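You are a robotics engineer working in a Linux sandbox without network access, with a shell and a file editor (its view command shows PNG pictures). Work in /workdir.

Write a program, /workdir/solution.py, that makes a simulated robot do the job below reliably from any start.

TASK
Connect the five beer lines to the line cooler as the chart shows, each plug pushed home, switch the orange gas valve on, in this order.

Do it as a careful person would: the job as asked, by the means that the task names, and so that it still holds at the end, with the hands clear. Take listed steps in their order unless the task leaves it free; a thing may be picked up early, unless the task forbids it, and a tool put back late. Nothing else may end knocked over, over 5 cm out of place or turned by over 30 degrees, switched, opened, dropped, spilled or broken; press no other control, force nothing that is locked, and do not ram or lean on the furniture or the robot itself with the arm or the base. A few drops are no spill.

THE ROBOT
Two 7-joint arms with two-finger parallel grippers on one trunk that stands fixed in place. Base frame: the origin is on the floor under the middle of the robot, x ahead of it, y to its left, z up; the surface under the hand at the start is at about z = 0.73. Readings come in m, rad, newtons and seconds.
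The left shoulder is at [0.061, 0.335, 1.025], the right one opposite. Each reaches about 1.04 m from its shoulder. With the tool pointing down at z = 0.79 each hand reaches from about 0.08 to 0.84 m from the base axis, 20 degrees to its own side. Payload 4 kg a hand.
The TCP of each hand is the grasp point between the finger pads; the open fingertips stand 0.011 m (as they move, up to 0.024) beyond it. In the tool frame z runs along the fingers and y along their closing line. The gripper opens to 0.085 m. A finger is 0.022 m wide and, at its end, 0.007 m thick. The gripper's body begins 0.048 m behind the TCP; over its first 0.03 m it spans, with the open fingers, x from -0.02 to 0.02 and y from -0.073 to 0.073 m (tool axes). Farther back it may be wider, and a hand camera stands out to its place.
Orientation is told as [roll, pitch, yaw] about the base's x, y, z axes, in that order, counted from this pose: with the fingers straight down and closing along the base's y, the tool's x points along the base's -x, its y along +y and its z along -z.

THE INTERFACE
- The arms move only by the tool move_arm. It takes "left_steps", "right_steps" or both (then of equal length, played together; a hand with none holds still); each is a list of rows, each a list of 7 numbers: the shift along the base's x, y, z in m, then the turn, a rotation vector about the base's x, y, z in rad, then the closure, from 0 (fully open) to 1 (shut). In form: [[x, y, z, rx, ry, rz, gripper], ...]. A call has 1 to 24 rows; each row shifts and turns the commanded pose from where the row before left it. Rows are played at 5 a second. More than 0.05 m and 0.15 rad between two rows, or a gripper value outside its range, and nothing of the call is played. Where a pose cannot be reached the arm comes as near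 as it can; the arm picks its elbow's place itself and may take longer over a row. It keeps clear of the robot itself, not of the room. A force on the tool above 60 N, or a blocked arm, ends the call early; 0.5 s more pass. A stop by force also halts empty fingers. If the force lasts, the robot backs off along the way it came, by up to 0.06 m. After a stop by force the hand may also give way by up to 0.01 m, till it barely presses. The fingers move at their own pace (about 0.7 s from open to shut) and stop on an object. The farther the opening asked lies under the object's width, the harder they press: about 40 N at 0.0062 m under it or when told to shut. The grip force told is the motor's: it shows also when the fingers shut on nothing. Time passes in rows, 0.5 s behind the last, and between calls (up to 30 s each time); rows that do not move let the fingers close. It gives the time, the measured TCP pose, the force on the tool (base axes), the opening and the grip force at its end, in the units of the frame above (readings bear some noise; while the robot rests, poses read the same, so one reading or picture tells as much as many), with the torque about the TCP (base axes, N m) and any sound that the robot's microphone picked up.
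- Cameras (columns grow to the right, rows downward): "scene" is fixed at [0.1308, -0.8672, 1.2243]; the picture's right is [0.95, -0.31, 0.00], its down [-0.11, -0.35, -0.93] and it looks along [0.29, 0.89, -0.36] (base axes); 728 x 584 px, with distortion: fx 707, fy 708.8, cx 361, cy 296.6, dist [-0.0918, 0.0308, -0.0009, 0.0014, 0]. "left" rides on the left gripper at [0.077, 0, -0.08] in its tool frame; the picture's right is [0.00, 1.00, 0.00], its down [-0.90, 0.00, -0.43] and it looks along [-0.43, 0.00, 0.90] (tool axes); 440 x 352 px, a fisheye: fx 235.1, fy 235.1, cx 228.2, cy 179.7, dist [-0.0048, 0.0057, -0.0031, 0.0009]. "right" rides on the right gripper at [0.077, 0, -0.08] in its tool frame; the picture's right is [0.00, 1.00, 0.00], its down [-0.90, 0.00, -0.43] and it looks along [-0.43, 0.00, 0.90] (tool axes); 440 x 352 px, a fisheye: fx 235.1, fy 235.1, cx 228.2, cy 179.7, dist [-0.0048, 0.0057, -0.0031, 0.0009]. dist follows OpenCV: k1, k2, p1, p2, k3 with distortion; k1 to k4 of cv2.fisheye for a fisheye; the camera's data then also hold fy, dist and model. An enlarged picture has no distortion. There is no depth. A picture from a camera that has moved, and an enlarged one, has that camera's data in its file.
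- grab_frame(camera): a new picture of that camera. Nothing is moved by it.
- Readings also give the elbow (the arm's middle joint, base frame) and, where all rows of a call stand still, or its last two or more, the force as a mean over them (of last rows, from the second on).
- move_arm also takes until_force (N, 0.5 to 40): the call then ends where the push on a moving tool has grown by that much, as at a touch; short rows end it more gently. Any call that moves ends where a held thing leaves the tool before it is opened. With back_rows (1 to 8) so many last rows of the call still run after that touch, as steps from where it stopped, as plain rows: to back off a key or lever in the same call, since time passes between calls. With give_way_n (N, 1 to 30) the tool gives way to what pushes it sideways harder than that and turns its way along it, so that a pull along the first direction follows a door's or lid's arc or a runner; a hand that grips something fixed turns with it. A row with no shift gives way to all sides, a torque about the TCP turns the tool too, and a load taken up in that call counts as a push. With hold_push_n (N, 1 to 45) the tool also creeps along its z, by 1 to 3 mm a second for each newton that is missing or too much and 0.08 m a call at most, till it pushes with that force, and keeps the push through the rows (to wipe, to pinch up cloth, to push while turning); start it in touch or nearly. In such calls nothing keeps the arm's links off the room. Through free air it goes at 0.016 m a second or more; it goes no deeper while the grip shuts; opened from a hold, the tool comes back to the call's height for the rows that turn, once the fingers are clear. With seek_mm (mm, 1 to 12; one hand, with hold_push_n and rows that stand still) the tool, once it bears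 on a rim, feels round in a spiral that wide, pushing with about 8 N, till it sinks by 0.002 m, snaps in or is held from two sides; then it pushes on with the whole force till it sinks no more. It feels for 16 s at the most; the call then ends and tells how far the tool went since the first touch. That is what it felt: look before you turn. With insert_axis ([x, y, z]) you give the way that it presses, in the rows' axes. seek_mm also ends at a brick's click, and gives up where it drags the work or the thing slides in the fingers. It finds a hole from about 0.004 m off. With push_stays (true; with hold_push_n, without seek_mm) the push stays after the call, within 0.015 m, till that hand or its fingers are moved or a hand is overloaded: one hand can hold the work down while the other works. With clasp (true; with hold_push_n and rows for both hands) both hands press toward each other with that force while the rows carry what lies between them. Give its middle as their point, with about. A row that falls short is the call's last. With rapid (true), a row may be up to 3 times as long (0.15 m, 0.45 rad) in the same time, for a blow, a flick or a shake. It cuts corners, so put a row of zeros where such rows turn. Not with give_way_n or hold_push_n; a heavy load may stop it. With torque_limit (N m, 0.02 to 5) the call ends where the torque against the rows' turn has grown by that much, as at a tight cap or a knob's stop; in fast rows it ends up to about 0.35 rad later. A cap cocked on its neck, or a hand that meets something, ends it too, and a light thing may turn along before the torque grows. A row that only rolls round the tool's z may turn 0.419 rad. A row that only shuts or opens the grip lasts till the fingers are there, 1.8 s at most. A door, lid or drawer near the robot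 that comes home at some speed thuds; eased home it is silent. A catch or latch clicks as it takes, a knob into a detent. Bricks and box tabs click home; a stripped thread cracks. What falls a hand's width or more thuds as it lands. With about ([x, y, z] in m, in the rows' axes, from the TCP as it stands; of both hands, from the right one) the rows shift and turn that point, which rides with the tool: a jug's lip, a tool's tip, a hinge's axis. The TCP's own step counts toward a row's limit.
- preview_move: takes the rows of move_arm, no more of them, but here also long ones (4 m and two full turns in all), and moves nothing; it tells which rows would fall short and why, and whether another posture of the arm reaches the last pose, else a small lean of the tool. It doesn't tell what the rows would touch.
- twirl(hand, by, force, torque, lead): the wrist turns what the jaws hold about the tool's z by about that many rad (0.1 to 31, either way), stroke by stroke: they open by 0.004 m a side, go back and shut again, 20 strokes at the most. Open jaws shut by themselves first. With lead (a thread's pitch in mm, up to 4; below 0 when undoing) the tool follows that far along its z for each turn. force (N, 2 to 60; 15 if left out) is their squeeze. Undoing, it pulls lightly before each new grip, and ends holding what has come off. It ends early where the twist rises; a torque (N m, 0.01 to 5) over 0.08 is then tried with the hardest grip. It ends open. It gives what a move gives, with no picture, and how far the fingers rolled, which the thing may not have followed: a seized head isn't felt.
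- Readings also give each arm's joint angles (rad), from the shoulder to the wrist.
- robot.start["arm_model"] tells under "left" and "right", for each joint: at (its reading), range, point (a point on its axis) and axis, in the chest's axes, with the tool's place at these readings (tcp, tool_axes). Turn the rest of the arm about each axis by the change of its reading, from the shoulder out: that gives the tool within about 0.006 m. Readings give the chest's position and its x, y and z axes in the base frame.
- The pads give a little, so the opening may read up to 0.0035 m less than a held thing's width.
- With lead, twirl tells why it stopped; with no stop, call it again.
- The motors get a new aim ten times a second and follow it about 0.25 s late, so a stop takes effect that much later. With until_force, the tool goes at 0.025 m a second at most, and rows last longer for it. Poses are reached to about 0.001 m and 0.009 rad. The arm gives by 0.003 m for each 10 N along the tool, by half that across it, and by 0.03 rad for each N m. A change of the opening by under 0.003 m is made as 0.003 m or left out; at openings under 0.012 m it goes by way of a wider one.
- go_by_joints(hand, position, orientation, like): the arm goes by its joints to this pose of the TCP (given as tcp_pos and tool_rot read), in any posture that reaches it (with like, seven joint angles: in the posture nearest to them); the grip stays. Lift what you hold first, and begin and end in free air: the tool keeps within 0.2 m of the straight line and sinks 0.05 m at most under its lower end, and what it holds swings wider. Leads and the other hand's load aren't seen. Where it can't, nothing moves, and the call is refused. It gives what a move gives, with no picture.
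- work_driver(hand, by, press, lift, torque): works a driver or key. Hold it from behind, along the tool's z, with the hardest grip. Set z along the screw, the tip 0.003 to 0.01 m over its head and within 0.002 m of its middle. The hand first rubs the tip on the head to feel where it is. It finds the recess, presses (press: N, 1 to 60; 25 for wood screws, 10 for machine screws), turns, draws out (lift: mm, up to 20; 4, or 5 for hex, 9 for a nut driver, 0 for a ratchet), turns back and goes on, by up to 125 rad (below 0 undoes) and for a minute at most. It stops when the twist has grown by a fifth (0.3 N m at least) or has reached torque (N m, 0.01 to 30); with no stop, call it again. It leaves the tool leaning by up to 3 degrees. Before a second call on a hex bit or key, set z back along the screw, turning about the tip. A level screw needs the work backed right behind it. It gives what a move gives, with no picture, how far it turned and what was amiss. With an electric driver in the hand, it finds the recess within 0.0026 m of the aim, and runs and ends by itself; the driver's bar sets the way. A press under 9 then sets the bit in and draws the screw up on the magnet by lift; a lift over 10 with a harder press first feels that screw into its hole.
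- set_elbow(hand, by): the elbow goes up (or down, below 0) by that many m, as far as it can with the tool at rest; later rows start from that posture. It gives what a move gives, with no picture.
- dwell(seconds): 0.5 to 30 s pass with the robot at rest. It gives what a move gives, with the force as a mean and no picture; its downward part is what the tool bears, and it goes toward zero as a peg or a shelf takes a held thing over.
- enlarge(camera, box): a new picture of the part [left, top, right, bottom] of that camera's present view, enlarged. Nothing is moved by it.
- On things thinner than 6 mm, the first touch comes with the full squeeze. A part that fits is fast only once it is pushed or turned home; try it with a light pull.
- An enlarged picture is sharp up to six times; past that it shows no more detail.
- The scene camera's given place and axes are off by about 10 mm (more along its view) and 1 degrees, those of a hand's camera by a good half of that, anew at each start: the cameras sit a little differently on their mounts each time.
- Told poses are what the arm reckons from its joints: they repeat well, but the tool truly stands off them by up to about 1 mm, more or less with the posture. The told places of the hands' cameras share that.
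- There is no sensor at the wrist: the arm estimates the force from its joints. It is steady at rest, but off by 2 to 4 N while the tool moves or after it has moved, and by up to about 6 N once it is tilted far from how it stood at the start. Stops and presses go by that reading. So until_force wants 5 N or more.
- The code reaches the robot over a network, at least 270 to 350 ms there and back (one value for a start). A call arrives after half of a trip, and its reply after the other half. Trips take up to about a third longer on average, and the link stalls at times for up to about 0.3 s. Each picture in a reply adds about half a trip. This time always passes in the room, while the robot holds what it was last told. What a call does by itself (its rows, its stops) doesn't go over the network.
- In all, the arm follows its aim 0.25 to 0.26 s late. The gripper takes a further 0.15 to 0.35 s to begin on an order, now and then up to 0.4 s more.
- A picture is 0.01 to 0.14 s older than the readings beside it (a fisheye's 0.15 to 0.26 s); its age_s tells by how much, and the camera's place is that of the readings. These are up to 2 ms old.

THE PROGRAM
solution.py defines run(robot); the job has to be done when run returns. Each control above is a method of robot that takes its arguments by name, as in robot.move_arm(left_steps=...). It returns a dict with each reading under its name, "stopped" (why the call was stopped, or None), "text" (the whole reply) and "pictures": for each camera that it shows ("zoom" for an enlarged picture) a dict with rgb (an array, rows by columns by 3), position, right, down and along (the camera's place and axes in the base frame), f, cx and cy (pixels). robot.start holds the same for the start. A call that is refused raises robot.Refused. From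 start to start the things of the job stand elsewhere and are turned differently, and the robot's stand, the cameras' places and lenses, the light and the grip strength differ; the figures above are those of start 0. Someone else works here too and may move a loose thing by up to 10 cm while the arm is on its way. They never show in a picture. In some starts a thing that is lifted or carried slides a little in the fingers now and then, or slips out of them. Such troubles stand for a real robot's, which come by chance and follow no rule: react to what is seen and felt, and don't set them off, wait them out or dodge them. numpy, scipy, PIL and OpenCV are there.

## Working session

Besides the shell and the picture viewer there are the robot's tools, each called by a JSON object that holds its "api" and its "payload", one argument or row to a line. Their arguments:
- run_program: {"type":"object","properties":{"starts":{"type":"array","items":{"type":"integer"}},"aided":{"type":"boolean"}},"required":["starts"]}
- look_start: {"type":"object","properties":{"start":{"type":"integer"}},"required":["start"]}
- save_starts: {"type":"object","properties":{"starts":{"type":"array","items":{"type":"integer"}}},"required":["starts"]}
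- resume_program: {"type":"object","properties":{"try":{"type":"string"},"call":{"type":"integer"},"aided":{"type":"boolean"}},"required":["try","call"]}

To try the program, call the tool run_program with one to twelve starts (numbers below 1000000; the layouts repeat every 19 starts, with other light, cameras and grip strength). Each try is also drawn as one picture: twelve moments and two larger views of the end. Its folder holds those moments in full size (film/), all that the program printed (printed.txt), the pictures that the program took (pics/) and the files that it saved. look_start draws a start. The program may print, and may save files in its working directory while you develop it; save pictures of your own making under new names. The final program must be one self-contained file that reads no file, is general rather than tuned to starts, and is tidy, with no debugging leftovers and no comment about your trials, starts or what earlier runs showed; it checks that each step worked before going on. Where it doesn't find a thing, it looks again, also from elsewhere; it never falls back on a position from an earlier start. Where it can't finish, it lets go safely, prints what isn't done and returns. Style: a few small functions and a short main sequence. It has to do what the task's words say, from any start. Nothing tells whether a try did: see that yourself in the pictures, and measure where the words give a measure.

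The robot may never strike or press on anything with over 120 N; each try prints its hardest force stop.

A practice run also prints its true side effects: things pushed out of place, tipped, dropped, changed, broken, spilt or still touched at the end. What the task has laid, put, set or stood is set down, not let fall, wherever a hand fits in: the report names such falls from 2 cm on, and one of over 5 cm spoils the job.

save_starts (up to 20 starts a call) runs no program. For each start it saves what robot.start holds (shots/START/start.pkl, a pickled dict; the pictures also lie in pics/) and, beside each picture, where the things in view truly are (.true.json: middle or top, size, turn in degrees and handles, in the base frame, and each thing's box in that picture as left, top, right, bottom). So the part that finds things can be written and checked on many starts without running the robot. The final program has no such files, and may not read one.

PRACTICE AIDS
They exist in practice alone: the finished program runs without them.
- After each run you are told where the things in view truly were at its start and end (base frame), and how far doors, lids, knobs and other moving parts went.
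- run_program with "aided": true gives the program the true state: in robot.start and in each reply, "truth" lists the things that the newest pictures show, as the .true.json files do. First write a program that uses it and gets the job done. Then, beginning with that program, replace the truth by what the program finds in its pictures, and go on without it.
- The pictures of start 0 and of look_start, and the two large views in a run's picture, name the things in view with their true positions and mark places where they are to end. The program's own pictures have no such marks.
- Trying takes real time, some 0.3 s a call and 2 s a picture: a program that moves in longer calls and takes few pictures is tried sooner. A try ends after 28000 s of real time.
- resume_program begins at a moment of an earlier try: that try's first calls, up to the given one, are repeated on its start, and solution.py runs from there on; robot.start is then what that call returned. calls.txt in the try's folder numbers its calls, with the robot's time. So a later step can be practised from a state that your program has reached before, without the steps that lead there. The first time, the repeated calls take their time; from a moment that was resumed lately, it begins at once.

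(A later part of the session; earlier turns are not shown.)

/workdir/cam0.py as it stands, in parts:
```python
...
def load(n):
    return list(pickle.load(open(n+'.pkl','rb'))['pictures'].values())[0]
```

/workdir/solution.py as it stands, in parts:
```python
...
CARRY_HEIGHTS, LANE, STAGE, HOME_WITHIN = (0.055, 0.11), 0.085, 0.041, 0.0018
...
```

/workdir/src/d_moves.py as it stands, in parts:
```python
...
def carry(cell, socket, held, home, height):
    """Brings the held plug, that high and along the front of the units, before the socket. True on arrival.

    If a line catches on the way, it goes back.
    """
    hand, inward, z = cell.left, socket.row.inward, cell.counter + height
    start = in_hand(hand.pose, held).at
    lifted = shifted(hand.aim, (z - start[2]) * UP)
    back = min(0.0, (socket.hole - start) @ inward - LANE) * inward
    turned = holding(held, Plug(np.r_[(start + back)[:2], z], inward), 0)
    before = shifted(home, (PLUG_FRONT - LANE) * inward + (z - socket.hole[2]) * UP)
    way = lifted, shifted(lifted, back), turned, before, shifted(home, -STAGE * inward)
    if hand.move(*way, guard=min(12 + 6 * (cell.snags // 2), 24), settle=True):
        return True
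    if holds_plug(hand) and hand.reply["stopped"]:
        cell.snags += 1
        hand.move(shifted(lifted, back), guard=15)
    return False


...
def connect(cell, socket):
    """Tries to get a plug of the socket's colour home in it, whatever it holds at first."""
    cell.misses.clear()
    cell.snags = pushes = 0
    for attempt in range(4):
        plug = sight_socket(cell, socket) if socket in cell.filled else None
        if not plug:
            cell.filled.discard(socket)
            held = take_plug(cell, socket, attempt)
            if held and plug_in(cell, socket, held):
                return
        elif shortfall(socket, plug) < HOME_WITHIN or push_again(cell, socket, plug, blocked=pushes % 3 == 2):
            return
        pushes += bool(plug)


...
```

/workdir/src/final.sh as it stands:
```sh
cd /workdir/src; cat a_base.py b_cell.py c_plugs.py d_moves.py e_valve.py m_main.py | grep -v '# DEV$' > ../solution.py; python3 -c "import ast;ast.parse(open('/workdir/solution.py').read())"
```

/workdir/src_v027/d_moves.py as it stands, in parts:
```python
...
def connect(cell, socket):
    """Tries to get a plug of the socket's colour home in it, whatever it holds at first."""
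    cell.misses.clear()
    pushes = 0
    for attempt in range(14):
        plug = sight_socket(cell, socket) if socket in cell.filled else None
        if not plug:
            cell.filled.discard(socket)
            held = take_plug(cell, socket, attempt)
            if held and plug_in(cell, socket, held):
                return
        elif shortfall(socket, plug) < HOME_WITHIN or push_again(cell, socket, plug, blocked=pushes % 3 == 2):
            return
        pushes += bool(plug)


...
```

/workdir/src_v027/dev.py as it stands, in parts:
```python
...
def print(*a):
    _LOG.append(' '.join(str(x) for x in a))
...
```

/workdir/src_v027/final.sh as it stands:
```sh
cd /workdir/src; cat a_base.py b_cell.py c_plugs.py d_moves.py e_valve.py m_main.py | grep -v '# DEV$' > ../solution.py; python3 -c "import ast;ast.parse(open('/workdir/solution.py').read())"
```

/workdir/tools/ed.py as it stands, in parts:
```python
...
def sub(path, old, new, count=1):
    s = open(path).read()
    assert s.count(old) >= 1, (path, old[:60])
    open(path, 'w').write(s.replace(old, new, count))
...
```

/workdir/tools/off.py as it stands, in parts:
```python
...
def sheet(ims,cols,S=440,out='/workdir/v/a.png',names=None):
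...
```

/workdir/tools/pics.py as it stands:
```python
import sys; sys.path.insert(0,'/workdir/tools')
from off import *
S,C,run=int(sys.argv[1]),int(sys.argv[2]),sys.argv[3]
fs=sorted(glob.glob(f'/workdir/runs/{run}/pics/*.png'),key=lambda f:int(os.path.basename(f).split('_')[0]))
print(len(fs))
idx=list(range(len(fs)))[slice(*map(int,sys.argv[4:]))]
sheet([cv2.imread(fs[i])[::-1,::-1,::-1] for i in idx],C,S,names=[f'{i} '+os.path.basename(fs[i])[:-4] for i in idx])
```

```bash
cd /workdir; python3 tools/digest.py 031_start119 2>&1 | cut -c1-260 | head; grep -n " carry \| enter \| push_home \|PUSHED" runs/031_start119/log.txt | cut -c1-240; grep -c "STOP(carry)" /dev/null; for r in runs/02[2-6]_*; do n=$(python3 tools/digest.py $(basename $r) 2>/dev/null | grep -c "STOP(carry) STOP(carry)"); [ "$n" != 0 ] && echo $r $n; done; true
```

```text
=== SOCKET blue 0.340
 v1/c3 0.391,-0.179 y2 ci w(0,0,0,0.024,0.019) h STOP(carry) STOP(carry) LAY PULL[-0.06 -0.00 0. ]
 v5/c22 0.313,-0.158 y5 ci r-7.7 w(0,0,0,0.024,0.0) h h[2, 0, -2]ERR[3, 0, -1] push-24.1 True
SUCCESS
24:   m11 801.7 carry l n20 [0.381  0.3005 0.8037] [0.   0.19 0.32] e [-30.  -36.1  15.8] F [ 1.  -3.6 -1.9] 0.0147 sw 0.32 [-0.1  0.5 -0.6  2.5  1.7  0.6  1.1] stopped in row 17 (left hand): the force on the tool changed by as much as was 
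25:   m12 821.8 carry l n13 [ 0.3628 -0.1769  0.8031] [0.02 0.01 0.31] e [-0.6  2.3 -0.6] F [-0.2  5.1 -2.3] 0.0147 sw 0.65 [ 0.8  1.  -0.8  1.4  1.1  1.1  1.2]  
26:   m13 844.8 carry l n21 [0.3796 0.2982 0.8586] [0.01 0.18 0.35] e [-31.4 -38.4  70.7] F [ 0.1 -3.8 -1.1] 0.0147 sw 0.26 [-0.2  0.3 -0.7  2.5  1.3  0.6  1.5] stopped in row 17 (left hand): the force on the tool changed by as much as was 
27:   m14 864.8 carry l n12 [ 0.3626 -0.1765  0.8595] [0.02 0.01 0.3 ] e [-0.8  2.7  0. ] F [ 1.4  2.  -2.7] 0.0147 sw 0.62 [ 0.8  0.9 -0.8  1.4  1.   1.2  1.3]  
55:   m29 926.2 carry l n21 [0.4115 0.3301 0.7878] [0.   0.19 0.35] e [-0.1 -6.7  0.7] F [ -0.3 -10.6   1. ] 0.0152 sw 0.34 [-0.2  0.6 -0.6  2.5  1.9  0.6  1.1]  
56:   m30 935.4 carry l n11 [0.4116 0.3386 0.7867] [0.   0.2  0.35] e [-0.   1.8 -0.4] F [-0.6 -7.5 -0.7] 0.0152 sw 0.43 [-0.3  0.7 -0.7  2.5  1.9  0.7  1.1]  
61:   m32 938.0 enter l n2 [0.431  0.3412 0.7901] [-0.    0.    0.32] e [-0.6  0.3 -0.3] F [-2.7 -5.7 -1.3] 0.0152 sw 0.39   
62:   m33 940.1 enter l n6 [0.4396 0.341  0.7895] [-0.    0.    0.32] e [-2.   0.1 -0.9] F [-3.8 -8.4 -0.8] 0.0152 sw 0.37   
63:   m34 941.2 push_home l n1 [0.4425 0.3403 0.7903] [-0.    0.    0.32] e [-3.1 -0.2 -0. ] F [-6.8 -8.4 -0.5] 0.0152 sw 0.37   
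64:   m35 942.4 push_home l n1 [0.4438 0.3404 0.79  ] [-0.    0.    0.31] e [-5.8  0.4 -0.4] F [-9.9 -8.4  0.4] 0.0152 sw 0.36   
65:   m36 943.4 push_home l n1 [0.4466 0.3402 0.7898] [-0.    0.    0.31] e [-7.   0.6 -1.2] F [-10.9  -6.8  -1.5] 0.0152 sw 0.36   
66:   m37 944.5 push_home l n1 [0.4467 0.3403 0.7898] [-0.    0.    0.31] e [-10.9   0.3  -0.8] F [-17.6  -8.3  -0.1] 0.0152 sw 0.35   
67:   m38 945.6 push_home l n1 [0.4468 0.3403 0.7899] [-0.   0.   0.3] e [-14.8   0.7  -1. ] F [-25.5  -6.4   3.9] 0.0152 sw 0.35   
68:   m39 946.6 push_home l n1 [0.4471 0.3403 0.79  ] [-0.    0.    0.29] e [-18.5   0.1  -3.2] F [-30.5  -7.6   2.8] 0.0152 sw 0.34   
69:   m40 947.7 push_home l n1 [0.4546 0.3402 0.7895] [0.   0.   0.29] e [-15.   -0.   -5.4] F [-21.   -7.5  -1.6] 0.0152 sw 0.34   heard: snap
70:   m41 948.8 push_home l n1 [0.4554 0.3404 0.7897] [-0.    0.    0.29] e [-17.2   0.2  -5.2] F [-24.7  -6.4  -2.1] 0.0152 sw 0.34   
71:PUSHED [-24.1   1.1  -1.4] [-20.4   0.   -0.9] True
72:   m42 950.1 push_home l n2 [0.4555 0.3404 0.7897] [-0.    0.    0.29] e [0.1 0.  0. ] F [ 0.6 -7.4 -0.9] 0.0152 sw 0.34   
0
runs/026_start68 1
```

```bash
cd /workdir; python3 - <<'E'
import sys; sys.path.insert(0,'tools')
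from ed import *
p='src/d_moves.py'
sub(p,'''    for attempt in range(4):
        plug = sight_socket''','''    for attempt in range(14):
        plug = sight_socket''')
sub(p,'''    If a line catches on the way, it goes back.
''','''    If a line catches on the way, it goes back; once that has happened at every height, it pulls a little more firmly.
''')
sub(p,'''guard=min(12 + 6 * (cell.snags // 2), 24)''','''guard=min(12 + 6 * (cell.snags // len(CARRY_HEIGHTS)), 24)''')
E
sh src/final.sh; python3 tools/lint.py; awk 'length>120{print FILENAME": "FNR": "length; print}' solution.py; diff final_v027.py solution.py; cp -r src src_v032; cp solution.py final_v032.py
```

```text
unused ['run']
484c484,485
<         self.fixtures, self.filled, self.last_seen, self.misses = [], set(), {}, []
---
>         self.fixtures, self.filled, self.last_seen = [], set(), {}
>         self.misses, self.snags = [], 0
1273c1274
<     If a line catches on the way, it goes back.
---
>     If a line catches on the way, it goes back; once that has happened at every height, it pulls a little more firmly.
1281c1282,1283
<     if hand.move(lifted, shifted(lifted, back), turned, before, shifted(home, -STAGE * inward), guard=12, settle=True):
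---
>     way = lifted, shifted(lifted, back), turned, before, shifted(home, -STAGE * inward)
>     if hand.move(*way, guard=min(12 + 6 * (cell.snags // len(CARRY_HEIGHTS)), 24), settle=True):
1283a1286
>         cell.snags += 1
1405c1408
<     pushes = 0
---
>     cell.snags = pushes = 0
```

{"api": "run_program", "payload": {
  "starts": [124,125,126,127,128,129,130,131,132,133,134,135],
  "aided": false
}}

```text
start 124: the program ran to its end; ended at 970 s after 388 calls; force stops 0; side effects: none; picture: runs/032_start124/film.png
truly, at the start (base frame, m): yellow line middle [0.365, 0.253, 0.737]; yellow plug middle [0.296, 0.39, 0.739], turned -5.0 degrees; yellow plug middle [0.349, 0.408, 0.738], turned 36.0 degrees; red line middle [0.258, -0.161, 0.724]; red plug middle [0.297, -0.009, 0.737], turned -24.0 degrees; red plug middle [0.331, -0.024, 0.737], turned -24.0 degrees; blue line middle [0.531, 0.285, 0.793]; blue plug middle [0.486, 0.4, 0.737], turned 11.0 degrees; blue plug middle [0.522, 0.408, 0.737], turned -171.0 degrees; green line middle [0.385, -0.178, 0.733]; green plug middle [0.441, -0.031, 0.737], turned 146.0 degrees; green plug middle [0.473, -0.048, 0.737], turned -23.0 degrees; purple line middle [0.387, 0.171, 0.734]; purple plug middle [0.358, 0.32, 0.738], turned -168.0 degrees; purple plug middle [0.397, 0.333, 0.737], turned 55.0 degrees; orange gas valve middle [0.422, -0.361, 0.784], turned to 0.0 degrees (shut 0.0, open 90.0)
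truly, at the end (base frame, m): yellow line middle [0.453, 0.093, 0.76]; yellow plug middle [0.516, 0.24, 0.77], turned -93.0 degrees; yellow plug middle [0.517, -0.029, 0.77], turned -91.0 degrees; red line middle [0.417, -0.025, 0.749]; red plug middle [0.517, 0.14, 0.77], turned -88.0 degrees; red plug middle [0.517, -0.09, 0.77], turned -87.0 degrees; blue line middle [0.449, 0.058, 0.757]; blue plug middle [0.517, -0.15, 0.77], turned -90.0 degrees; blue plug middle [0.517, 0.29, 0.77], turned 90.0 degrees; green line middle [0.409, -0.07, 0.75]; green plug middle [0.517, 0.09, 0.77], turned -75.0 degrees; green plug middle [0.517, -0.21, 0.77], turned 78.0 degrees; purple line middle [0.457, -0.037, 0.759]; purple plug middle [0.517, 0.19, 0.77], turned -92.0 degrees; purple plug middle [0.517, -0.269, 0.77], turned 88.0 degrees; orange gas valve middle [0.398, -0.385, 0.784], turned to 90.0 degrees (shut 0.0, open 90.0)
truly, parts that move: orange gas valve turns from 0 (shut) to 90 (open) degrees: 0 at the start, 0 to 90 on the way, 90 at the end

start 125: the program ran to its end; ended at 1536 s after 623 calls; force stops 0; side effects: none; picture: runs/032_start125/film.png
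truly, at the start (base frame, m): yellow line middle [0.409, 0.361, 0.733]; yellow plug middle [0.368, 0.514, 0.737], turned -177.0 degrees; yellow plug middle [0.404, 0.517, 0.737], turned 10.0 degrees; red line middle [0.403, -0.06, 0.736]; red plug middle [0.246, -0.019, 0.737], turned -10.0 degrees; red plug middle [0.301, 0.066, 0.738], turned -60.0 degrees; blue line middle [0.479, 0.234, 0.733]; blue plug middle [0.461, 0.394, 0.737], turned 179.0 degrees; blue plug middle [0.497, 0.386, 0.737], turned 5.0 degrees; green line middle [0.356, -0.048, 0.733]; green plug middle [0.418, 0.097, 0.737], turned -32.0 degrees; green plug middle [0.449, 0.077, 0.737], turned 146.0 degrees; purple line middle [0.412, 0.193, 0.739]; purple plug middle [0.323, 0.321, 0.739], turned 17.0 degrees; purple plug middle [0.405, 0.35, 0.738], turned -12.0 degrees; orange gas valve middle [0.422, -0.261, 0.784], turned to 0.0 degrees (shut 0.0, open 90.0)
truly, at the end (base frame, m): yellow line middle [0.395, 0.178, 0.754]; yellow plug middle [0.517, 0.07, 0.77], turned -89.0 degrees; yellow plug middle [0.517, 0.34, 0.77], turned -89.0 degrees; red line middle [0.382, 0.125, 0.748]; red plug middle [0.516, 0.24, 0.77], turned -55.0 degrees; red plug middle [0.517, 0.01, 0.77], turned 89.0 degrees; blue line middle [0.44, 0.163, 0.756]; blue plug middle [0.517, 0.39, 0.77], turned -92.0 degrees; blue plug middle [0.517, -0.05, 0.77], turned 90.0 degrees; green line middle [0.392, 0.029, 0.745]; green plug middle [0.517, 0.19, 0.77], turned -74.0 degrees; green plug middle [0.517, -0.11, 0.77], turned 79.0 degrees; purple line middle [0.434, 0.062, 0.764]; purple plug middle [0.516, 0.29, 0.77], turned 160.0 degrees; purple plug middle [0.517, -0.17, 0.77], turned 81.0 degrees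; orange gas valve middle [0.398, -0.285, 0.784], turned to 90.0 degrees (shut 0.0, open 90.0)
truly, parts that move: orange gas valve turns from 0 (shut) to 90 (open) degrees: 0 at the start, 0 to 90 on the way, 90 at the end

start 126: the program ran to its end; ended at 828 s after 354 calls; force stops 0; side effects: none; picture: runs/032_start126/film.png
truly, at the start (base frame, m): yellow line middle [0.296, 0.21, 0.733]; yellow plug middle [0.304, 0.337, 0.737], turned -167.0 degrees; yellow plug middle [0.339, 0.348, 0.737], turned 26.0 degrees; red line middle [0.313, -0.071, 0.733]; red plug middle [0.28, 0.083, 0.737], turned 13.0 degrees; red plug middle [0.317, 0.086, 0.738], turned 178.0 degrees; blue line middle [0.439, 0.313, 0.733]; blue plug middle [0.455, 0.47, 0.737], turned 161.0 degrees; blue plug middle [0.49, 0.462, 0.737], turned -7.0 degrees; green line middle [0.404, -0.056, 0.733]; green plug middle [0.425, 0.1, 0.737], turned 158.0 degrees; green plug middle [0.459, 0.092, 0.737], turned -8.0 degrees; purple line middle [0.319, 0.323, 0.734]; purple plug middle [0.349, 0.476, 0.737], turned 156.0 degrees; purple plug middle [0.383, 0.465, 0.737], turned -10.0 degrees; orange gas valve middle [0.422, -0.261, 0.784], turned to 0.0 degrees (shut 0.0, open 90.0)
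truly, at the end (base frame, m): yellow line middle [0.401, 0.228, 0.75]; yellow plug middle [0.517, 0.34, 0.77], turned 48.0 degrees; yellow plug middle [0.517, 0.07, 0.77], turned 89.0 degrees; red line middle [0.377, 0.099, 0.746]; red plug middle [0.517, 0.24, 0.77], turned -75.0 degrees; red plug middle [0.517, 0.01, 0.77], turned 88.0 degrees; blue line middle [0.422, 0.168, 0.76]; blue plug middle [0.517, -0.05, 0.77], turned 98.0 degrees; blue plug middle [0.517, 0.39, 0.77], turned 90.0 degrees; green line middle [0.385, 0.049, 0.746]; green plug middle [0.517, 0.19, 0.77], turned -68.0 degrees; green plug middle [0.517, -0.11, 0.77], turned 76.0 degrees; purple line middle [0.441, 0.062, 0.76]; purple plug middle [0.517, -0.17, 0.77], turned -92.0 degrees; purple plug middle [0.517, 0.29, 0.77], turned -89.0 degrees; orange gas valve middle [0.398, -0.285, 0.784], turned to 90.0 degrees (shut 0.0, open 90.0)
truly, parts that move: orange gas valve turns from 0 (shut) to 90 (open) degrees: 0 at the start, 0 to 90 on the way, 90 at the end

start 127: the program ran to its end; ended at 763 s after 330 calls; force stops 0; side effects: none; picture: runs/032_start127/film.png
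truly, at the start (base frame, m): yellow line middle [0.306, 0.159, 0.734]; yellow plug middle [0.293, 0.318, 0.737], turned 1.0 degrees; yellow plug middle [0.331, 0.312, 0.737], turned 2.0 degrees; red line middle [0.4, -0.127, 0.733]; red plug middle [0.337, 0.009, 0.737], turned 17.0 degrees; red plug middle [0.365, 0.032, 0.737], turned -178.0 degrees; blue line middle [0.484, 0.272, 0.733]; blue plug middle [0.49, 0.42, 0.737], turned -173.0 degrees; blue plug middle [0.525, 0.427, 0.737], turned 13.0 degrees; green line middle [0.484, -0.124, 0.735]; green plug middle [0.459, 0.032, 0.738], turned -126.0 degrees; green plug middle [0.495, 0.029, 0.739], turned -93.0 degrees; purple line middle [0.34, 0.247, 0.733]; purple plug middle [0.319, 0.402, 0.737], turned 176.0 degrees; purple plug middle [0.355, 0.405, 0.737], turned 8.0 degrees; orange gas valve middle [0.422, -0.311, 0.784], turned to 0.0 degrees (shut 0.0, open 90.0)
truly, at the end (base frame, m): yellow line middle [0.408, 0.15, 0.756]; yellow plug middle [0.517, 0.29, 0.77], turned -88.0 degrees; yellow plug middle [0.517, 0.02, 0.77], turned 85.0 degrees; red line middle [0.374, 0.06, 0.746]; red plug middle [0.517, 0.19, 0.77], turned -76.0 degrees; red plug middle [0.517, -0.04, 0.77], turned 85.0 degrees; blue line middle [0.42, 0.125, 0.754]; blue plug middle [0.517, 0.34, 0.77], turned -100.0 degrees; blue plug middle [0.517, -0.1, 0.77], turned -120.0 degrees; green line middle [0.402, -0.006, 0.752]; green plug middle [0.517, 0.14, 0.77], turned -98.0 degrees; green plug middle [0.517, -0.16, 0.77], turned 96.0 degrees; purple line middle [0.476, 0.009, 0.772]; purple plug middle [0.517, 0.24, 0.77], turned 119.0 degrees; purple plug middle [0.517, -0.22, 0.77], turned -109.0 degrees;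 orange gas valve middle [0.398, -0.335, 0.784], turned to 90.0 degrees (shut 0.0, open 90.0)
truly, parts that move: orange gas valve turns from 0 (shut) to 90 (open) degrees: 0 at the start, 0 to 90 on the way, 90 at the end

start 128: the program ran to its end; ended at 807 s after 339 calls; force stops 0; side effects: none; picture: runs/032_start128/film.png
truly, at the start (base frame, m): yellow line middle [0.338, 0.26, 0.733]; yellow plug middle [0.323, 0.416, 0.737], turned 172.0 degrees; yellow plug middle [0.359, 0.416, 0.737], turned 4.0 degrees; red line middle [0.356, -0.142, 0.733]; red plug middle [0.307, 0.008, 0.737], turned 18.0 degrees; red plug middle [0.342, 0.015, 0.737], turned -172.0 degrees; blue line middle [0.446, 0.247, 0.735]; blue plug middle [0.504, 0.382, 0.737], turned 165.0 degrees; blue plug middle [0.539, 0.375, 0.737], turned -10.0 degrees; green line middle [0.483, -0.226, 0.734]; green plug middle [0.434, -0.101, 0.737], turned 177.0 degrees; green plug middle [0.469, -0.098, 0.737], turned 8.0 degrees; purple line middle [0.434, 0.195, 0.733]; purple plug middle [0.372, 0.339, 0.737], turned -170.0 degrees; purple plug middle [0.407, 0.35, 0.737], turned 20.0 degrees; orange gas valve middle [0.422, -0.361, 0.784], turned to 0.0 degrees (shut 0.0, open 90.0)
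truly, at the end (base frame, m): yellow line middle [0.433, 0.078, 0.754]; yellow plug middle [0.517, 0.24, 0.77], turned -63.0 degrees; yellow plug middle [0.517, -0.03, 0.77], turned -102.0 degrees; red line middle [0.398, -0.025, 0.745]; red plug middle [0.517, 0.14, 0.77], turned 62.0 degrees; red plug middle [0.517, -0.09, 0.77], turned 71.0 degrees; blue line middle [0.417, 0.068, 0.765]; blue plug middle [0.517, -0.15, 0.77], turned 88.0 degrees; blue plug middle [0.517, 0.29, 0.77], turned 90.0 degrees; green line middle [0.411, -0.064, 0.749]; green plug middle [0.517, 0.09, 0.77], turned 75.0 degrees; green plug middle [0.517, -0.21, 0.77], turned 89.0 degrees; purple line middle [0.429, -0.037, 0.76]; purple plug middle [0.517, -0.269, 0.77], turned -89.0 degrees; purple plug middle [0.517, 0.19, 0.77], turned -84.0 degrees; orange gas valve middle [0.398, -0.385, 0.784], turned to 90.0 degrees (shut 0.0, open 90.0)
truly, parts that move: orange gas valve turns from 0 (shut) to 90 (open) degrees: 0 at the start, 0 to 90 on the way, 90 at the end

start 129: the program ran to its end; ended at 755 s after 304 calls; force stops 0; side effects: none; picture: runs/032_start129/film.png
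truly, at the start (base frame, m): yellow line middle [0.307, 0.358, 0.733]; yellow plug middle [0.352, 0.48, 0.737], turned -172.0 degrees; yellow plug middle [0.387, 0.488, 0.737], turned 16.0 degrees; red line middle [0.26, -0.2, 0.748]; red plug middle [0.269, -0.073, 0.738], turned 5.0 degrees; red plug middle [0.305, -0.069, 0.738], turned -3.0 degrees; blue line middle [0.426, 0.132, 0.733]; blue plug middle [0.401, 0.284, 0.737], turned -172.0 degrees; blue plug middle [0.436, 0.291, 0.737], turned 15.0 degrees; green line middle [0.371, -0.148, 0.733]; green plug middle [0.343, 0.006, 0.737], turned 168.0 degrees; green plug middle [0.379, 0.002, 0.737], turned -5.0 degrees; purple line middle [0.325, 0.18, 0.733]; purple plug middle [0.314, 0.337, 0.737], turned 174.0 degrees; purple plug middle [0.35, 0.336, 0.737], turned 2.0 degrees; orange gas valve middle [0.372, -0.311, 0.784], turned to 0.0 degrees (shut 0.0, open 90.0)
truly, at the end (base frame, m): yellow line middle [0.347, 0.159, 0.747]; yellow plug middle [0.467, 0.02, 0.77], turned -95.0 degrees; yellow plug middle [0.467, 0.29, 0.77], turned -87.0 degrees; red line middle [0.365, 0.073, 0.772]; red plug middle [0.467, 0.19, 0.77], turned -89.0 degrees; red plug middle [0.467, -0.04, 0.77], turned -90.0 degrees; blue line middle [0.399, 0.116, 0.757]; blue plug middle [0.467, -0.1, 0.77], turned 86.0 degrees; blue plug middle [0.467, 0.34, 0.77], turned -74.0 degrees; green line middle [0.343, -0.033, 0.745]; green plug middle [0.467, 0.14, 0.77], turned 78.0 degrees; green plug middle [0.467, -0.16, 0.77], turned -81.0 degrees; purple line middle [0.379, 0.013, 0.753]; purple plug middle [0.467, -0.219, 0.77], turned -91.0 degrees; purple plug middle [0.467, 0.24, 0.77], turned -85.0 degrees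; orange gas valve middle [0.348, -0.335, 0.784], turned to 90.0 degrees (shut 0.0, open 90.0)
truly, parts that move: orange gas valve turns from 0 (shut) to 90 (open) degrees: 0 at the start, 0 to 90 on the way, 90 at the end

start 130: the program ran to its end; ended at 820 s after 336 calls; force stops 0; side effects: none; picture: runs/032_start130/film.png
truly, at the start (base frame, m): yellow line middle [0.408, 0.273, 0.736]; yellow plug middle [0.335, 0.409, 0.737], turned 20.0 degrees; yellow plug middle [0.366, 0.428, 0.737], turned 16.0 degrees; red line middle [0.344, -0.075, 0.733]; red plug middle [0.383, 0.077, 0.737], turned -18.0 degrees; red plug middle [0.416, 0.065, 0.737], turned -9.0 degrees; blue line middle [0.464, 0.214, 0.736]; blue plug middle [0.51, 0.366, 0.737], turned 165.0 degrees; blue plug middle [0.554, 0.342, 0.737], turned 150.0 degrees; green line middle [0.492, -0.148, 0.733]; green plug middle [0.509, 0.0, 0.737], turned 177.0 degrees; green plug middle [0.545, 0.001, 0.737], turned 9.0 degrees; purple line middle [0.454, 0.289, 0.734]; purple plug middle [0.47, 0.448, 0.737], turned -11.0 degrees; purple plug middle [0.502, 0.435, 0.737], turned -7.0 degrees; orange gas valve middle [0.472, -0.311, 0.784], turned to 0.0 degrees (shut 0.0, open 90.0)
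truly, at the end (base frame, m): yellow line middle [0.48, 0.14, 0.76]; yellow plug middle [0.567, 0.29, 0.77], turned -79.0 degrees; yellow plug middle [0.567, 0.02, 0.77], turned -89.0 degrees; red line middle [0.431, 0.047, 0.746]; red plug middle [0.567, 0.19, 0.77], turned -83.0 degrees; red plug middle [0.567, -0.04, 0.77], turned 87.0 degrees; blue line middle [0.49, 0.119, 0.764]; blue plug middle [0.567, -0.1, 0.77], turned 86.0 degrees; blue plug middle [0.567, 0.34, 0.77], turned 91.0 degrees; green line middle [0.438, 0.0, 0.748]; green plug middle [0.567, 0.14, 0.77], turned 72.0 degrees; green plug middle [0.567, -0.16, 0.77], turned 77.0 degrees; purple line middle [0.477, 0.016, 0.759]; purple plug middle [0.567, -0.22, 0.77], turned -97.0 degrees; purple plug middle [0.567, 0.24, 0.77], turned -88.0 degrees; orange gas valve middle [0.448, -0.335, 0.784], turned to 90.0 degrees (shut 0.0, open 90.0)
truly, parts that move: orange gas valve turns from 0 (shut) to 90 (open) degrees: 0 at the start, 0 to 90 on the way, 90 at the end

start 131: the program ran to its end; ended at 824 s after 350 calls; force stops 0; side effects: none; picture: runs/032_start131/film.png
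truly, at the start (base frame, m): yellow line middle [0.385, 0.367, 0.737]; yellow plug middle [0.293, 0.491, 0.737], turned -154.0 degrees; yellow plug middle [0.325, 0.508, 0.737], turned 30.0 degrees; red line middle [0.254, -0.023, 0.72]; red plug middle [0.284, 0.131, 0.737], turned -21.0 degrees; red plug middle [0.318, 0.117, 0.737], turned -22.0 degrees; blue line middle [0.496, 0.325, 0.733]; blue plug middle [0.483, 0.467, 0.737], turned -158.0 degrees; blue plug middle [0.516, 0.482, 0.737], turned 28.0 degrees; green line middle [0.48, -0.087, 0.733]; green plug middle [0.42, 0.053, 0.737], turned -155.0 degrees; green plug middle [0.451, 0.07, 0.737], turned 32.0 degrees; purple line middle [0.335, 0.281, 0.733]; purple plug middle [0.368, 0.435, 0.737], turned 158.0 degrees; purple plug middle [0.402, 0.424, 0.737], turned -13.0 degrees; orange gas valve middle [0.422, -0.261, 0.784], turned to 0.0 degrees (shut 0.0, open 90.0)
truly, at the end (base frame, m): yellow line middle [0.426, 0.179, 0.751]; yellow plug middle [0.517, 0.34, 0.77], turned 82.0 degrees; yellow plug middle [0.517, 0.07, 0.77], turned 89.0 degrees; red line middle [0.388, 0.079, 0.748]; red plug middle [0.517, 0.24, 0.77], turned -89.0 degrees; red plug middle [0.517, 0.01, 0.77], turned -89.0 degrees; blue line middle [0.418, 0.172, 0.754]; blue plug middle [0.517, 0.39, 0.77], turned -103.0 degrees; blue plug middle [0.517, -0.05, 0.77], turned -98.0 degrees; green line middle [0.383, 0.05, 0.746]; green plug middle [0.517, 0.19, 0.77], turned 59.0 degrees; green plug middle [0.517, -0.11, 0.77], turned -58.0 degrees; purple line middle [0.443, 0.061, 0.766]; purple plug middle [0.517, -0.169, 0.77], turned -90.0 degrees; purple plug middle [0.517, 0.29, 0.77], turned -88.0 degrees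; orange gas valve middle [0.398, -0.285, 0.784], turned to 90.0 degrees (shut 0.0, open 90.0)
truly, parts that move: orange gas valve turns from 0 (shut) to 90 (open) degrees: 0 at the start, 0 to 90 on the way, 90 at the end

start 132: the program ran to its end; ended at 755 s after 320 calls; force stops 0; side effects: none; picture: runs/032_start132/film.png
truly, at the start (base frame, m): yellow line middle [0.296, 0.107, 0.739]; yellow plug middle [0.22, 0.243, 0.738], turned -7.0 degrees; yellow plug middle [0.268, 0.259, 0.737], turned -172.0 degrees; red line middle [0.299, -0.287, 0.733]; red plug middle [0.257, -0.171, 0.737], turned 42.0 degrees; red plug middle [0.288, -0.153, 0.737], turned -153.0 degrees; blue line middle [0.32, 0.087, 0.737]; blue plug middle [0.388, 0.232, 0.737], turned -29.0 degrees; blue plug middle [0.42, 0.205, 0.737], turned -33.0 degrees; green line middle [0.404, -0.258, 0.733]; green plug middle [0.365, -0.116, 0.737], turned 151.0 degrees; green plug middle [0.4, -0.126, 0.737], turned -13.0 degrees; purple line middle [0.32, 0.149, 0.733]; purple plug middle [0.33, 0.3, 0.737], turned -6.0 degrees; purple plug middle [0.346, 0.307, 0.737], turned 15.0 degrees; orange gas valve middle [0.372, -0.411, 0.784], turned to 0.0 degrees (shut 0.0, open 90.0)
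truly, at the end (base frame, m): yellow line middle [0.408, 0.059, 0.769]; yellow plug middle [0.467, 0.19, 0.77], turned -87.0 degrees; yellow plug middle [0.467, -0.08, 0.77], turned -91.0 degrees; red line middle [0.338, -0.055, 0.742]; red plug middle [0.467, 0.09, 0.77], turned -52.0 degrees; red plug middle [0.467, -0.14, 0.77], turned -82.0 degrees; blue line middle [0.379, 0.02, 0.753]; blue plug middle [0.467, 0.24, 0.77], turned -89.0 degrees; blue plug middle [0.467, -0.199, 0.77], turned -91.0 degrees; green line middle [0.353, -0.115, 0.747]; green plug middle [0.467, 0.04, 0.77], turned 61.0 degrees; green plug middle [0.467, -0.26, 0.77], turned -89.0 degrees; purple line middle [0.404, -0.09, 0.766]; purple plug middle [0.467, 0.14, 0.77], turned -89.0 degrees; purple plug middle [0.467, -0.319, 0.77], turned -89.0 degrees; orange gas valve middle [0.348, -0.435, 0.784], turned to 90.0 degrees (shut 0.0, open 90.0)
truly, parts that move: orange gas valve turns from 0 (shut) to 90 (open) degrees: 0 at the start, 0 to 90 on the way, 90 at the end

start 133: the program ran to its end; ended at 763 s after 329 calls; force stops 0; side effects: none; picture: runs/032_start133/film.png
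truly, at the start (base frame, m): yellow line middle [0.392, 0.254, 0.733]; yellow plug middle [0.349, 0.398, 0.737], turned -154.0 degrees; yellow plug middle [0.382, 0.412, 0.737], turned 28.0 degrees; red line middle [0.312, -0.253, 0.728]; red plug middle [0.38, -0.111, 0.737], turned -34.0 degrees; red plug middle [0.41, -0.131, 0.737], turned -33.0 degrees; blue line middle [0.494, 0.178, 0.734]; blue plug middle [0.509, 0.333, 0.737], turned 166.0 degrees; blue plug middle [0.543, 0.33, 0.737], turned 163.0 degrees; green line middle [0.463, -0.182, 0.733]; green plug middle [0.469, -0.025, 0.739], turned 114.0 degrees; green plug middle [0.511, -0.031, 0.737], turned -4.0 degrees; purple line middle [0.474, 0.11, 0.735]; purple plug middle [0.427, 0.265, 0.737], turned -166.0 degrees; purple plug middle [0.46, 0.262, 0.738], turned -59.0 degrees; orange gas valve middle [0.472, -0.361, 0.784], turned to 0.0 degrees (shut 0.0, open 90.0)
truly, at the end (base frame, m): yellow line middle [0.495, 0.09, 0.759]; yellow plug middle [0.567, 0.24, 0.77], turned 65.0 degrees; yellow plug middle [0.567, -0.03, 0.77], turned 79.0 degrees; red line middle [0.424, 0.021, 0.744]; red plug middle [0.567, 0.14, 0.77], turned -88.0 degrees; red plug middle [0.567, -0.09, 0.77], turned 24.0 degrees; blue line middle [0.505, 0.043, 0.781]; blue plug middle [0.567, 0.289, 0.77], turned -93.0 degrees; blue plug middle [0.567, -0.15, 0.77], turned 90.0 degrees; green line middle [0.451, -0.061, 0.748]; green plug middle [0.567, -0.21, 0.77], turned -59.0 degrees; green plug middle [0.567, 0.09, 0.77], turned 27.0 degrees; purple line middle [0.512, -0.03, 0.77]; purple plug middle [0.567, 0.189, 0.77], turned 91.0 degrees; purple plug middle [0.567, -0.269, 0.77], turned 86.0 degrees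; orange gas valve middle [0.448, -0.385, 0.784], turned to 90.0 degrees (shut 0.0, open 90.0)
truly, parts that move: orange gas valve turns from 0 (shut) to 90 (open) degrees: 0 at the start, 0 to 90 on the way, 90 at the end

start 134: the program ran to its end; ended at 766 s after 326 calls; force stops 0; side effects: none; picture: runs/032_start134/film.png
truly, at the start (base frame, m): yellow line middle [0.215, 0.08, 0.73]; yellow plug middle [0.243, 0.235, 0.737], turned -18.0 degrees; yellow plug middle [0.277, 0.224, 0.737], turned -18.0 degrees; red line middle [0.287, -0.254, 0.733]; red plug middle [0.285, -0.097, 0.737], turned 0.0 degrees; red plug middle [0.321, -0.1, 0.737], turned 170.0 degrees; blue line middle [0.49, 0.283, 0.795]; blue plug middle [0.451, 0.395, 0.737], turned 10.0 degrees; blue plug middle [0.488, 0.403, 0.737], turned -171.0 degrees; green line middle [0.411, -0.162, 0.733]; green plug middle [0.379, -0.007, 0.737], turned 179.0 degrees; green plug middle [0.415, -0.004, 0.737], turned 10.0 degrees; purple line middle [0.403, 0.237, 0.733]; purple plug middle [0.329, 0.376, 0.737], turned -165.0 degrees; purple plug middle [0.363, 0.389, 0.737], turned 26.0 degrees; orange gas valve middle [0.372, -0.361, 0.784], turned to 0.0 degrees (shut 0.0, open 90.0)
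truly, at the end (base frame, m): yellow line middle [0.328, 0.101, 0.751]; yellow plug middle [0.467, 0.24, 0.77], turned -90.0 degrees; yellow plug middle [0.467, -0.03, 0.77], turned -88.0 degrees; red line middle [0.334, -0.004, 0.745]; red plug middle [0.467, 0.14, 0.77], turned -96.0 degrees; red plug middle [0.467, -0.09, 0.77], turned 81.0 degrees; blue line middle [0.369, 0.072, 0.768]; blue plug middle [0.467, 0.29, 0.77], turned 90.0 degrees; blue plug middle [0.467, -0.15, 0.77], turned -90.0 degrees; green line middle [0.335, -0.052, 0.747]; green plug middle [0.467, 0.09, 0.77], turned -59.0 degrees; green plug middle [0.467, -0.21, 0.77], turned 87.0 degrees; purple line middle [0.393, -0.04, 0.767]; purple plug middle [0.467, -0.27, 0.77], turned -91.0 degrees; purple plug middle [0.467, 0.19, 0.77], turned -47.0 degrees; orange gas valve middle [0.348, -0.385, 0.784], turned to 90.0 degrees (shut 0.0, open 90.0)
truly, parts that move: orange gas valve turns from 0 (shut) to 90 (open) degrees: 0 at the start, 0 to 90 on the way, 90 at the end

start 135: the program ran to its end; ended at 1038 s after 436 calls; force stops 0; side effects: none; picture: runs/032_start135/film.png
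truly, at the start (base frame, m): yellow line middle [0.229, 0.257, 0.733]; yellow plug middle [0.246, 0.414, 0.737], turned -9.0 degrees; yellow plug middle [0.281, 0.406, 0.737], turned -11.0 degrees; red line middle [0.403, -0.134, 0.767]; red plug middle [0.27, -0.058, 0.737], turned -119.0 degrees; red plug middle [0.3, -0.027, 0.737], turned -140.0 degrees; blue line middle [0.441, 0.217, 0.733]; blue plug middle [0.406, 0.365, 0.737], turned -166.0 degrees; blue plug middle [0.44, 0.376, 0.737], turned 21.0 degrees; green line middle [0.416, -0.148, 0.733]; green plug middle [0.385, -0.017, 0.737], turned -146.0 degrees; green plug middle [0.414, 0.004, 0.737], turned 40.0 degrees; purple line middle [0.332, 0.15, 0.733]; purple plug middle [0.322, 0.308, 0.737], turned 171.0 degrees; purple plug middle [0.358, 0.306, 0.737], turned 2.0 degrees; orange gas valve middle [0.372, -0.311, 0.784], turned to 0.0 degrees (shut 0.0, open 90.0)
truly, at the end (base frame, m): yellow line middle [0.344, 0.155, 0.748]; yellow plug middle [0.467, 0.02, 0.77], turned -91.0 degrees; yellow plug middle [0.467, 0.29, 0.77], turned -87.0 degrees; red line middle [0.348, 0.036, 0.75]; red plug middle [0.467, 0.19, 0.77], turned 93.0 degrees; red plug middle [0.467, -0.04, 0.77], turned 99.0 degrees; blue line middle [0.372, 0.129, 0.752]; blue plug middle [0.467, 0.34, 0.77], turned -89.0 degrees; blue plug middle [0.467, -0.1, 0.77], turned 82.0 degrees; green line middle [0.419, -0.017, 0.763]; green plug middle [0.467, 0.14, 0.77], turned 89.0 degrees; green plug middle [0.467, -0.16, 0.77], turned 90.0 degrees; purple line middle [0.385, 0.01, 0.761]; purple plug middle [0.467, -0.22, 0.77], turned -91.0 degrees; purple plug middle [0.467, 0.24, 0.77], turned 89.0 degrees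; orange gas valve middle [0.348, -0.335, 0.784], turned to 90.0 degrees (shut 0.0, open 90.0)
truly, parts that move: orange gas valve turns from 0 (shut) to 90 (open) degrees: 0 at the start, 0 to 90 on the way, 90 at the end
```

```bash
cd /workdir; cat runs/032_*/printed.txt; for d in runs/032_*; do echo -n "$d $(ls $d/pics/*.png | wc -l); "; done; python3 - <<'E'
import sys; sys.path.insert(0,'/workdir/tools')
from off import *
ims=[];names=[]
for r in (124,125):
    fs=sorted(glob.glob(f'/workdir/runs/032_start{r}/pics/*.png'),key=lambda f:int(os.path.basename(f).split('_')[0]))[-12:]
    ims+=[cv2.imread(f)[::-1,::-1,::-1] for f in fs]; names+=[f'{r} '+os.path.basename(f) for f in fs]
sheet(ims,6,280,names=names)
E
```

```text
runs/032_start124 95; runs/032_start125 164; runs/032_start126 88; runs/032_start127 82; runs/032_start128 86; runs/032_start129 75; runs/032_start130 85; runs/032_start131 89; runs/032_start132 77; runs/032_start133 83; runs/032_start134 81; runs/032_start135 107; 
```

View /workdir/v/a.png

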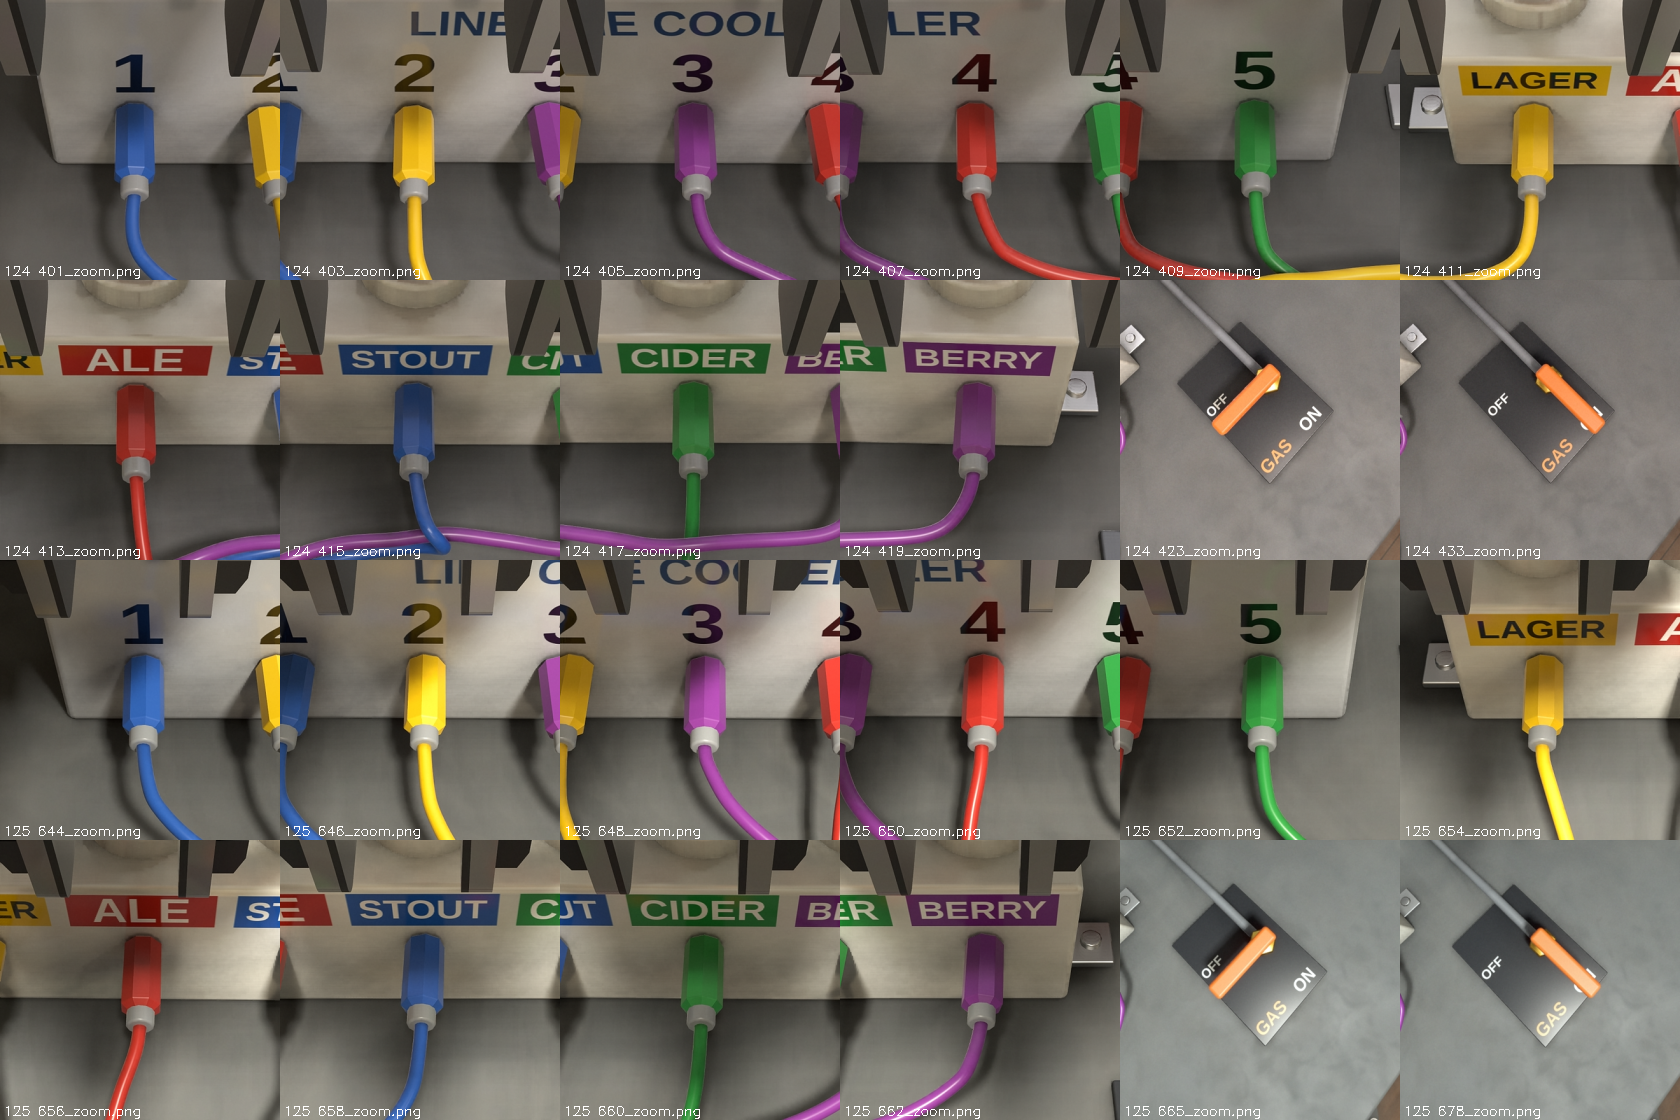

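```bash
cd /workdir; python3 - <<'E'
import sys; sys.path.insert(0,'/workdir/tools')
from off import *
import collections
for run in sorted(glob.glob('/workdir/runs/02[46]_*')):
    fs=sorted(glob.glob(run+'/v*_sight_socket.pkl'))[-10:]
    xs={}
    for f in fs:
        d=pickle.load(open(f,'rb'))
        for t in d['truth'] or []:
            if t['name'].endswith('plug'): xs[(t['name'],round(t['centre'][1],2))]=t['centre'][0]
    L=open(run+'/log.txt').read()
    print(os.path.basename(run),dict(collections.Counter(xs.values())),'snaps',L.count('snap'),'pops',L.count('heard: pop'))
E
python3 tools/pics.py 190 9 032_start125 23 86
```

```text
024_start39 {0.467: 10} snaps 10 pops 0
024_start40 {0.467: 10} snaps 10 pops 0
024_start42 {0.467: 10} snaps 10 pops 0
024_start43 {0.467: 9, 0.442: 1} snaps 9 pops 0
024_start44 {0.467: 10} snaps 10 pops 0
024_start46 {0.467: 10} snaps 10 pops 0
024_start47 {0.467: 10} snaps 10 pops 0
024_start48 {0.517: 9, 0.516: 1} snaps 10 pops 0
024_start49 {0.517: 10} snaps 10 pops 0
024_start50 {0.517: 10} snaps 10 pops 0
024_start51 {0.517: 10} snaps 10 pops 0
024_start54 {0.567: 10} snaps 10 pops 0
026_start57 {0.567: 10} snaps 10 pops 0
026_start59 {0.467: 10} snaps 10 pops 0
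026_start60 {0.517: 10} snaps 10 pops 0
026_start62 {0.467: 10} snaps 10 pops 0
026_start64 {0.467: 10} snaps 10 pops 0
026_start66 {0.467: 10} snaps 10 pops 0
026_start67 {0.517: 10} snaps 10 pops 0
026_start68 {0.517: 10} snaps 10 pops 0
026_start71 {0.517: 10} snaps 10 pops 0
026_start72 {0.467: 10} snaps 10 pops 0
026_start74 {0.517: 10} snaps 10 pops 0
026_start75 {0.467: 10} snaps 10 pops 0
164
```

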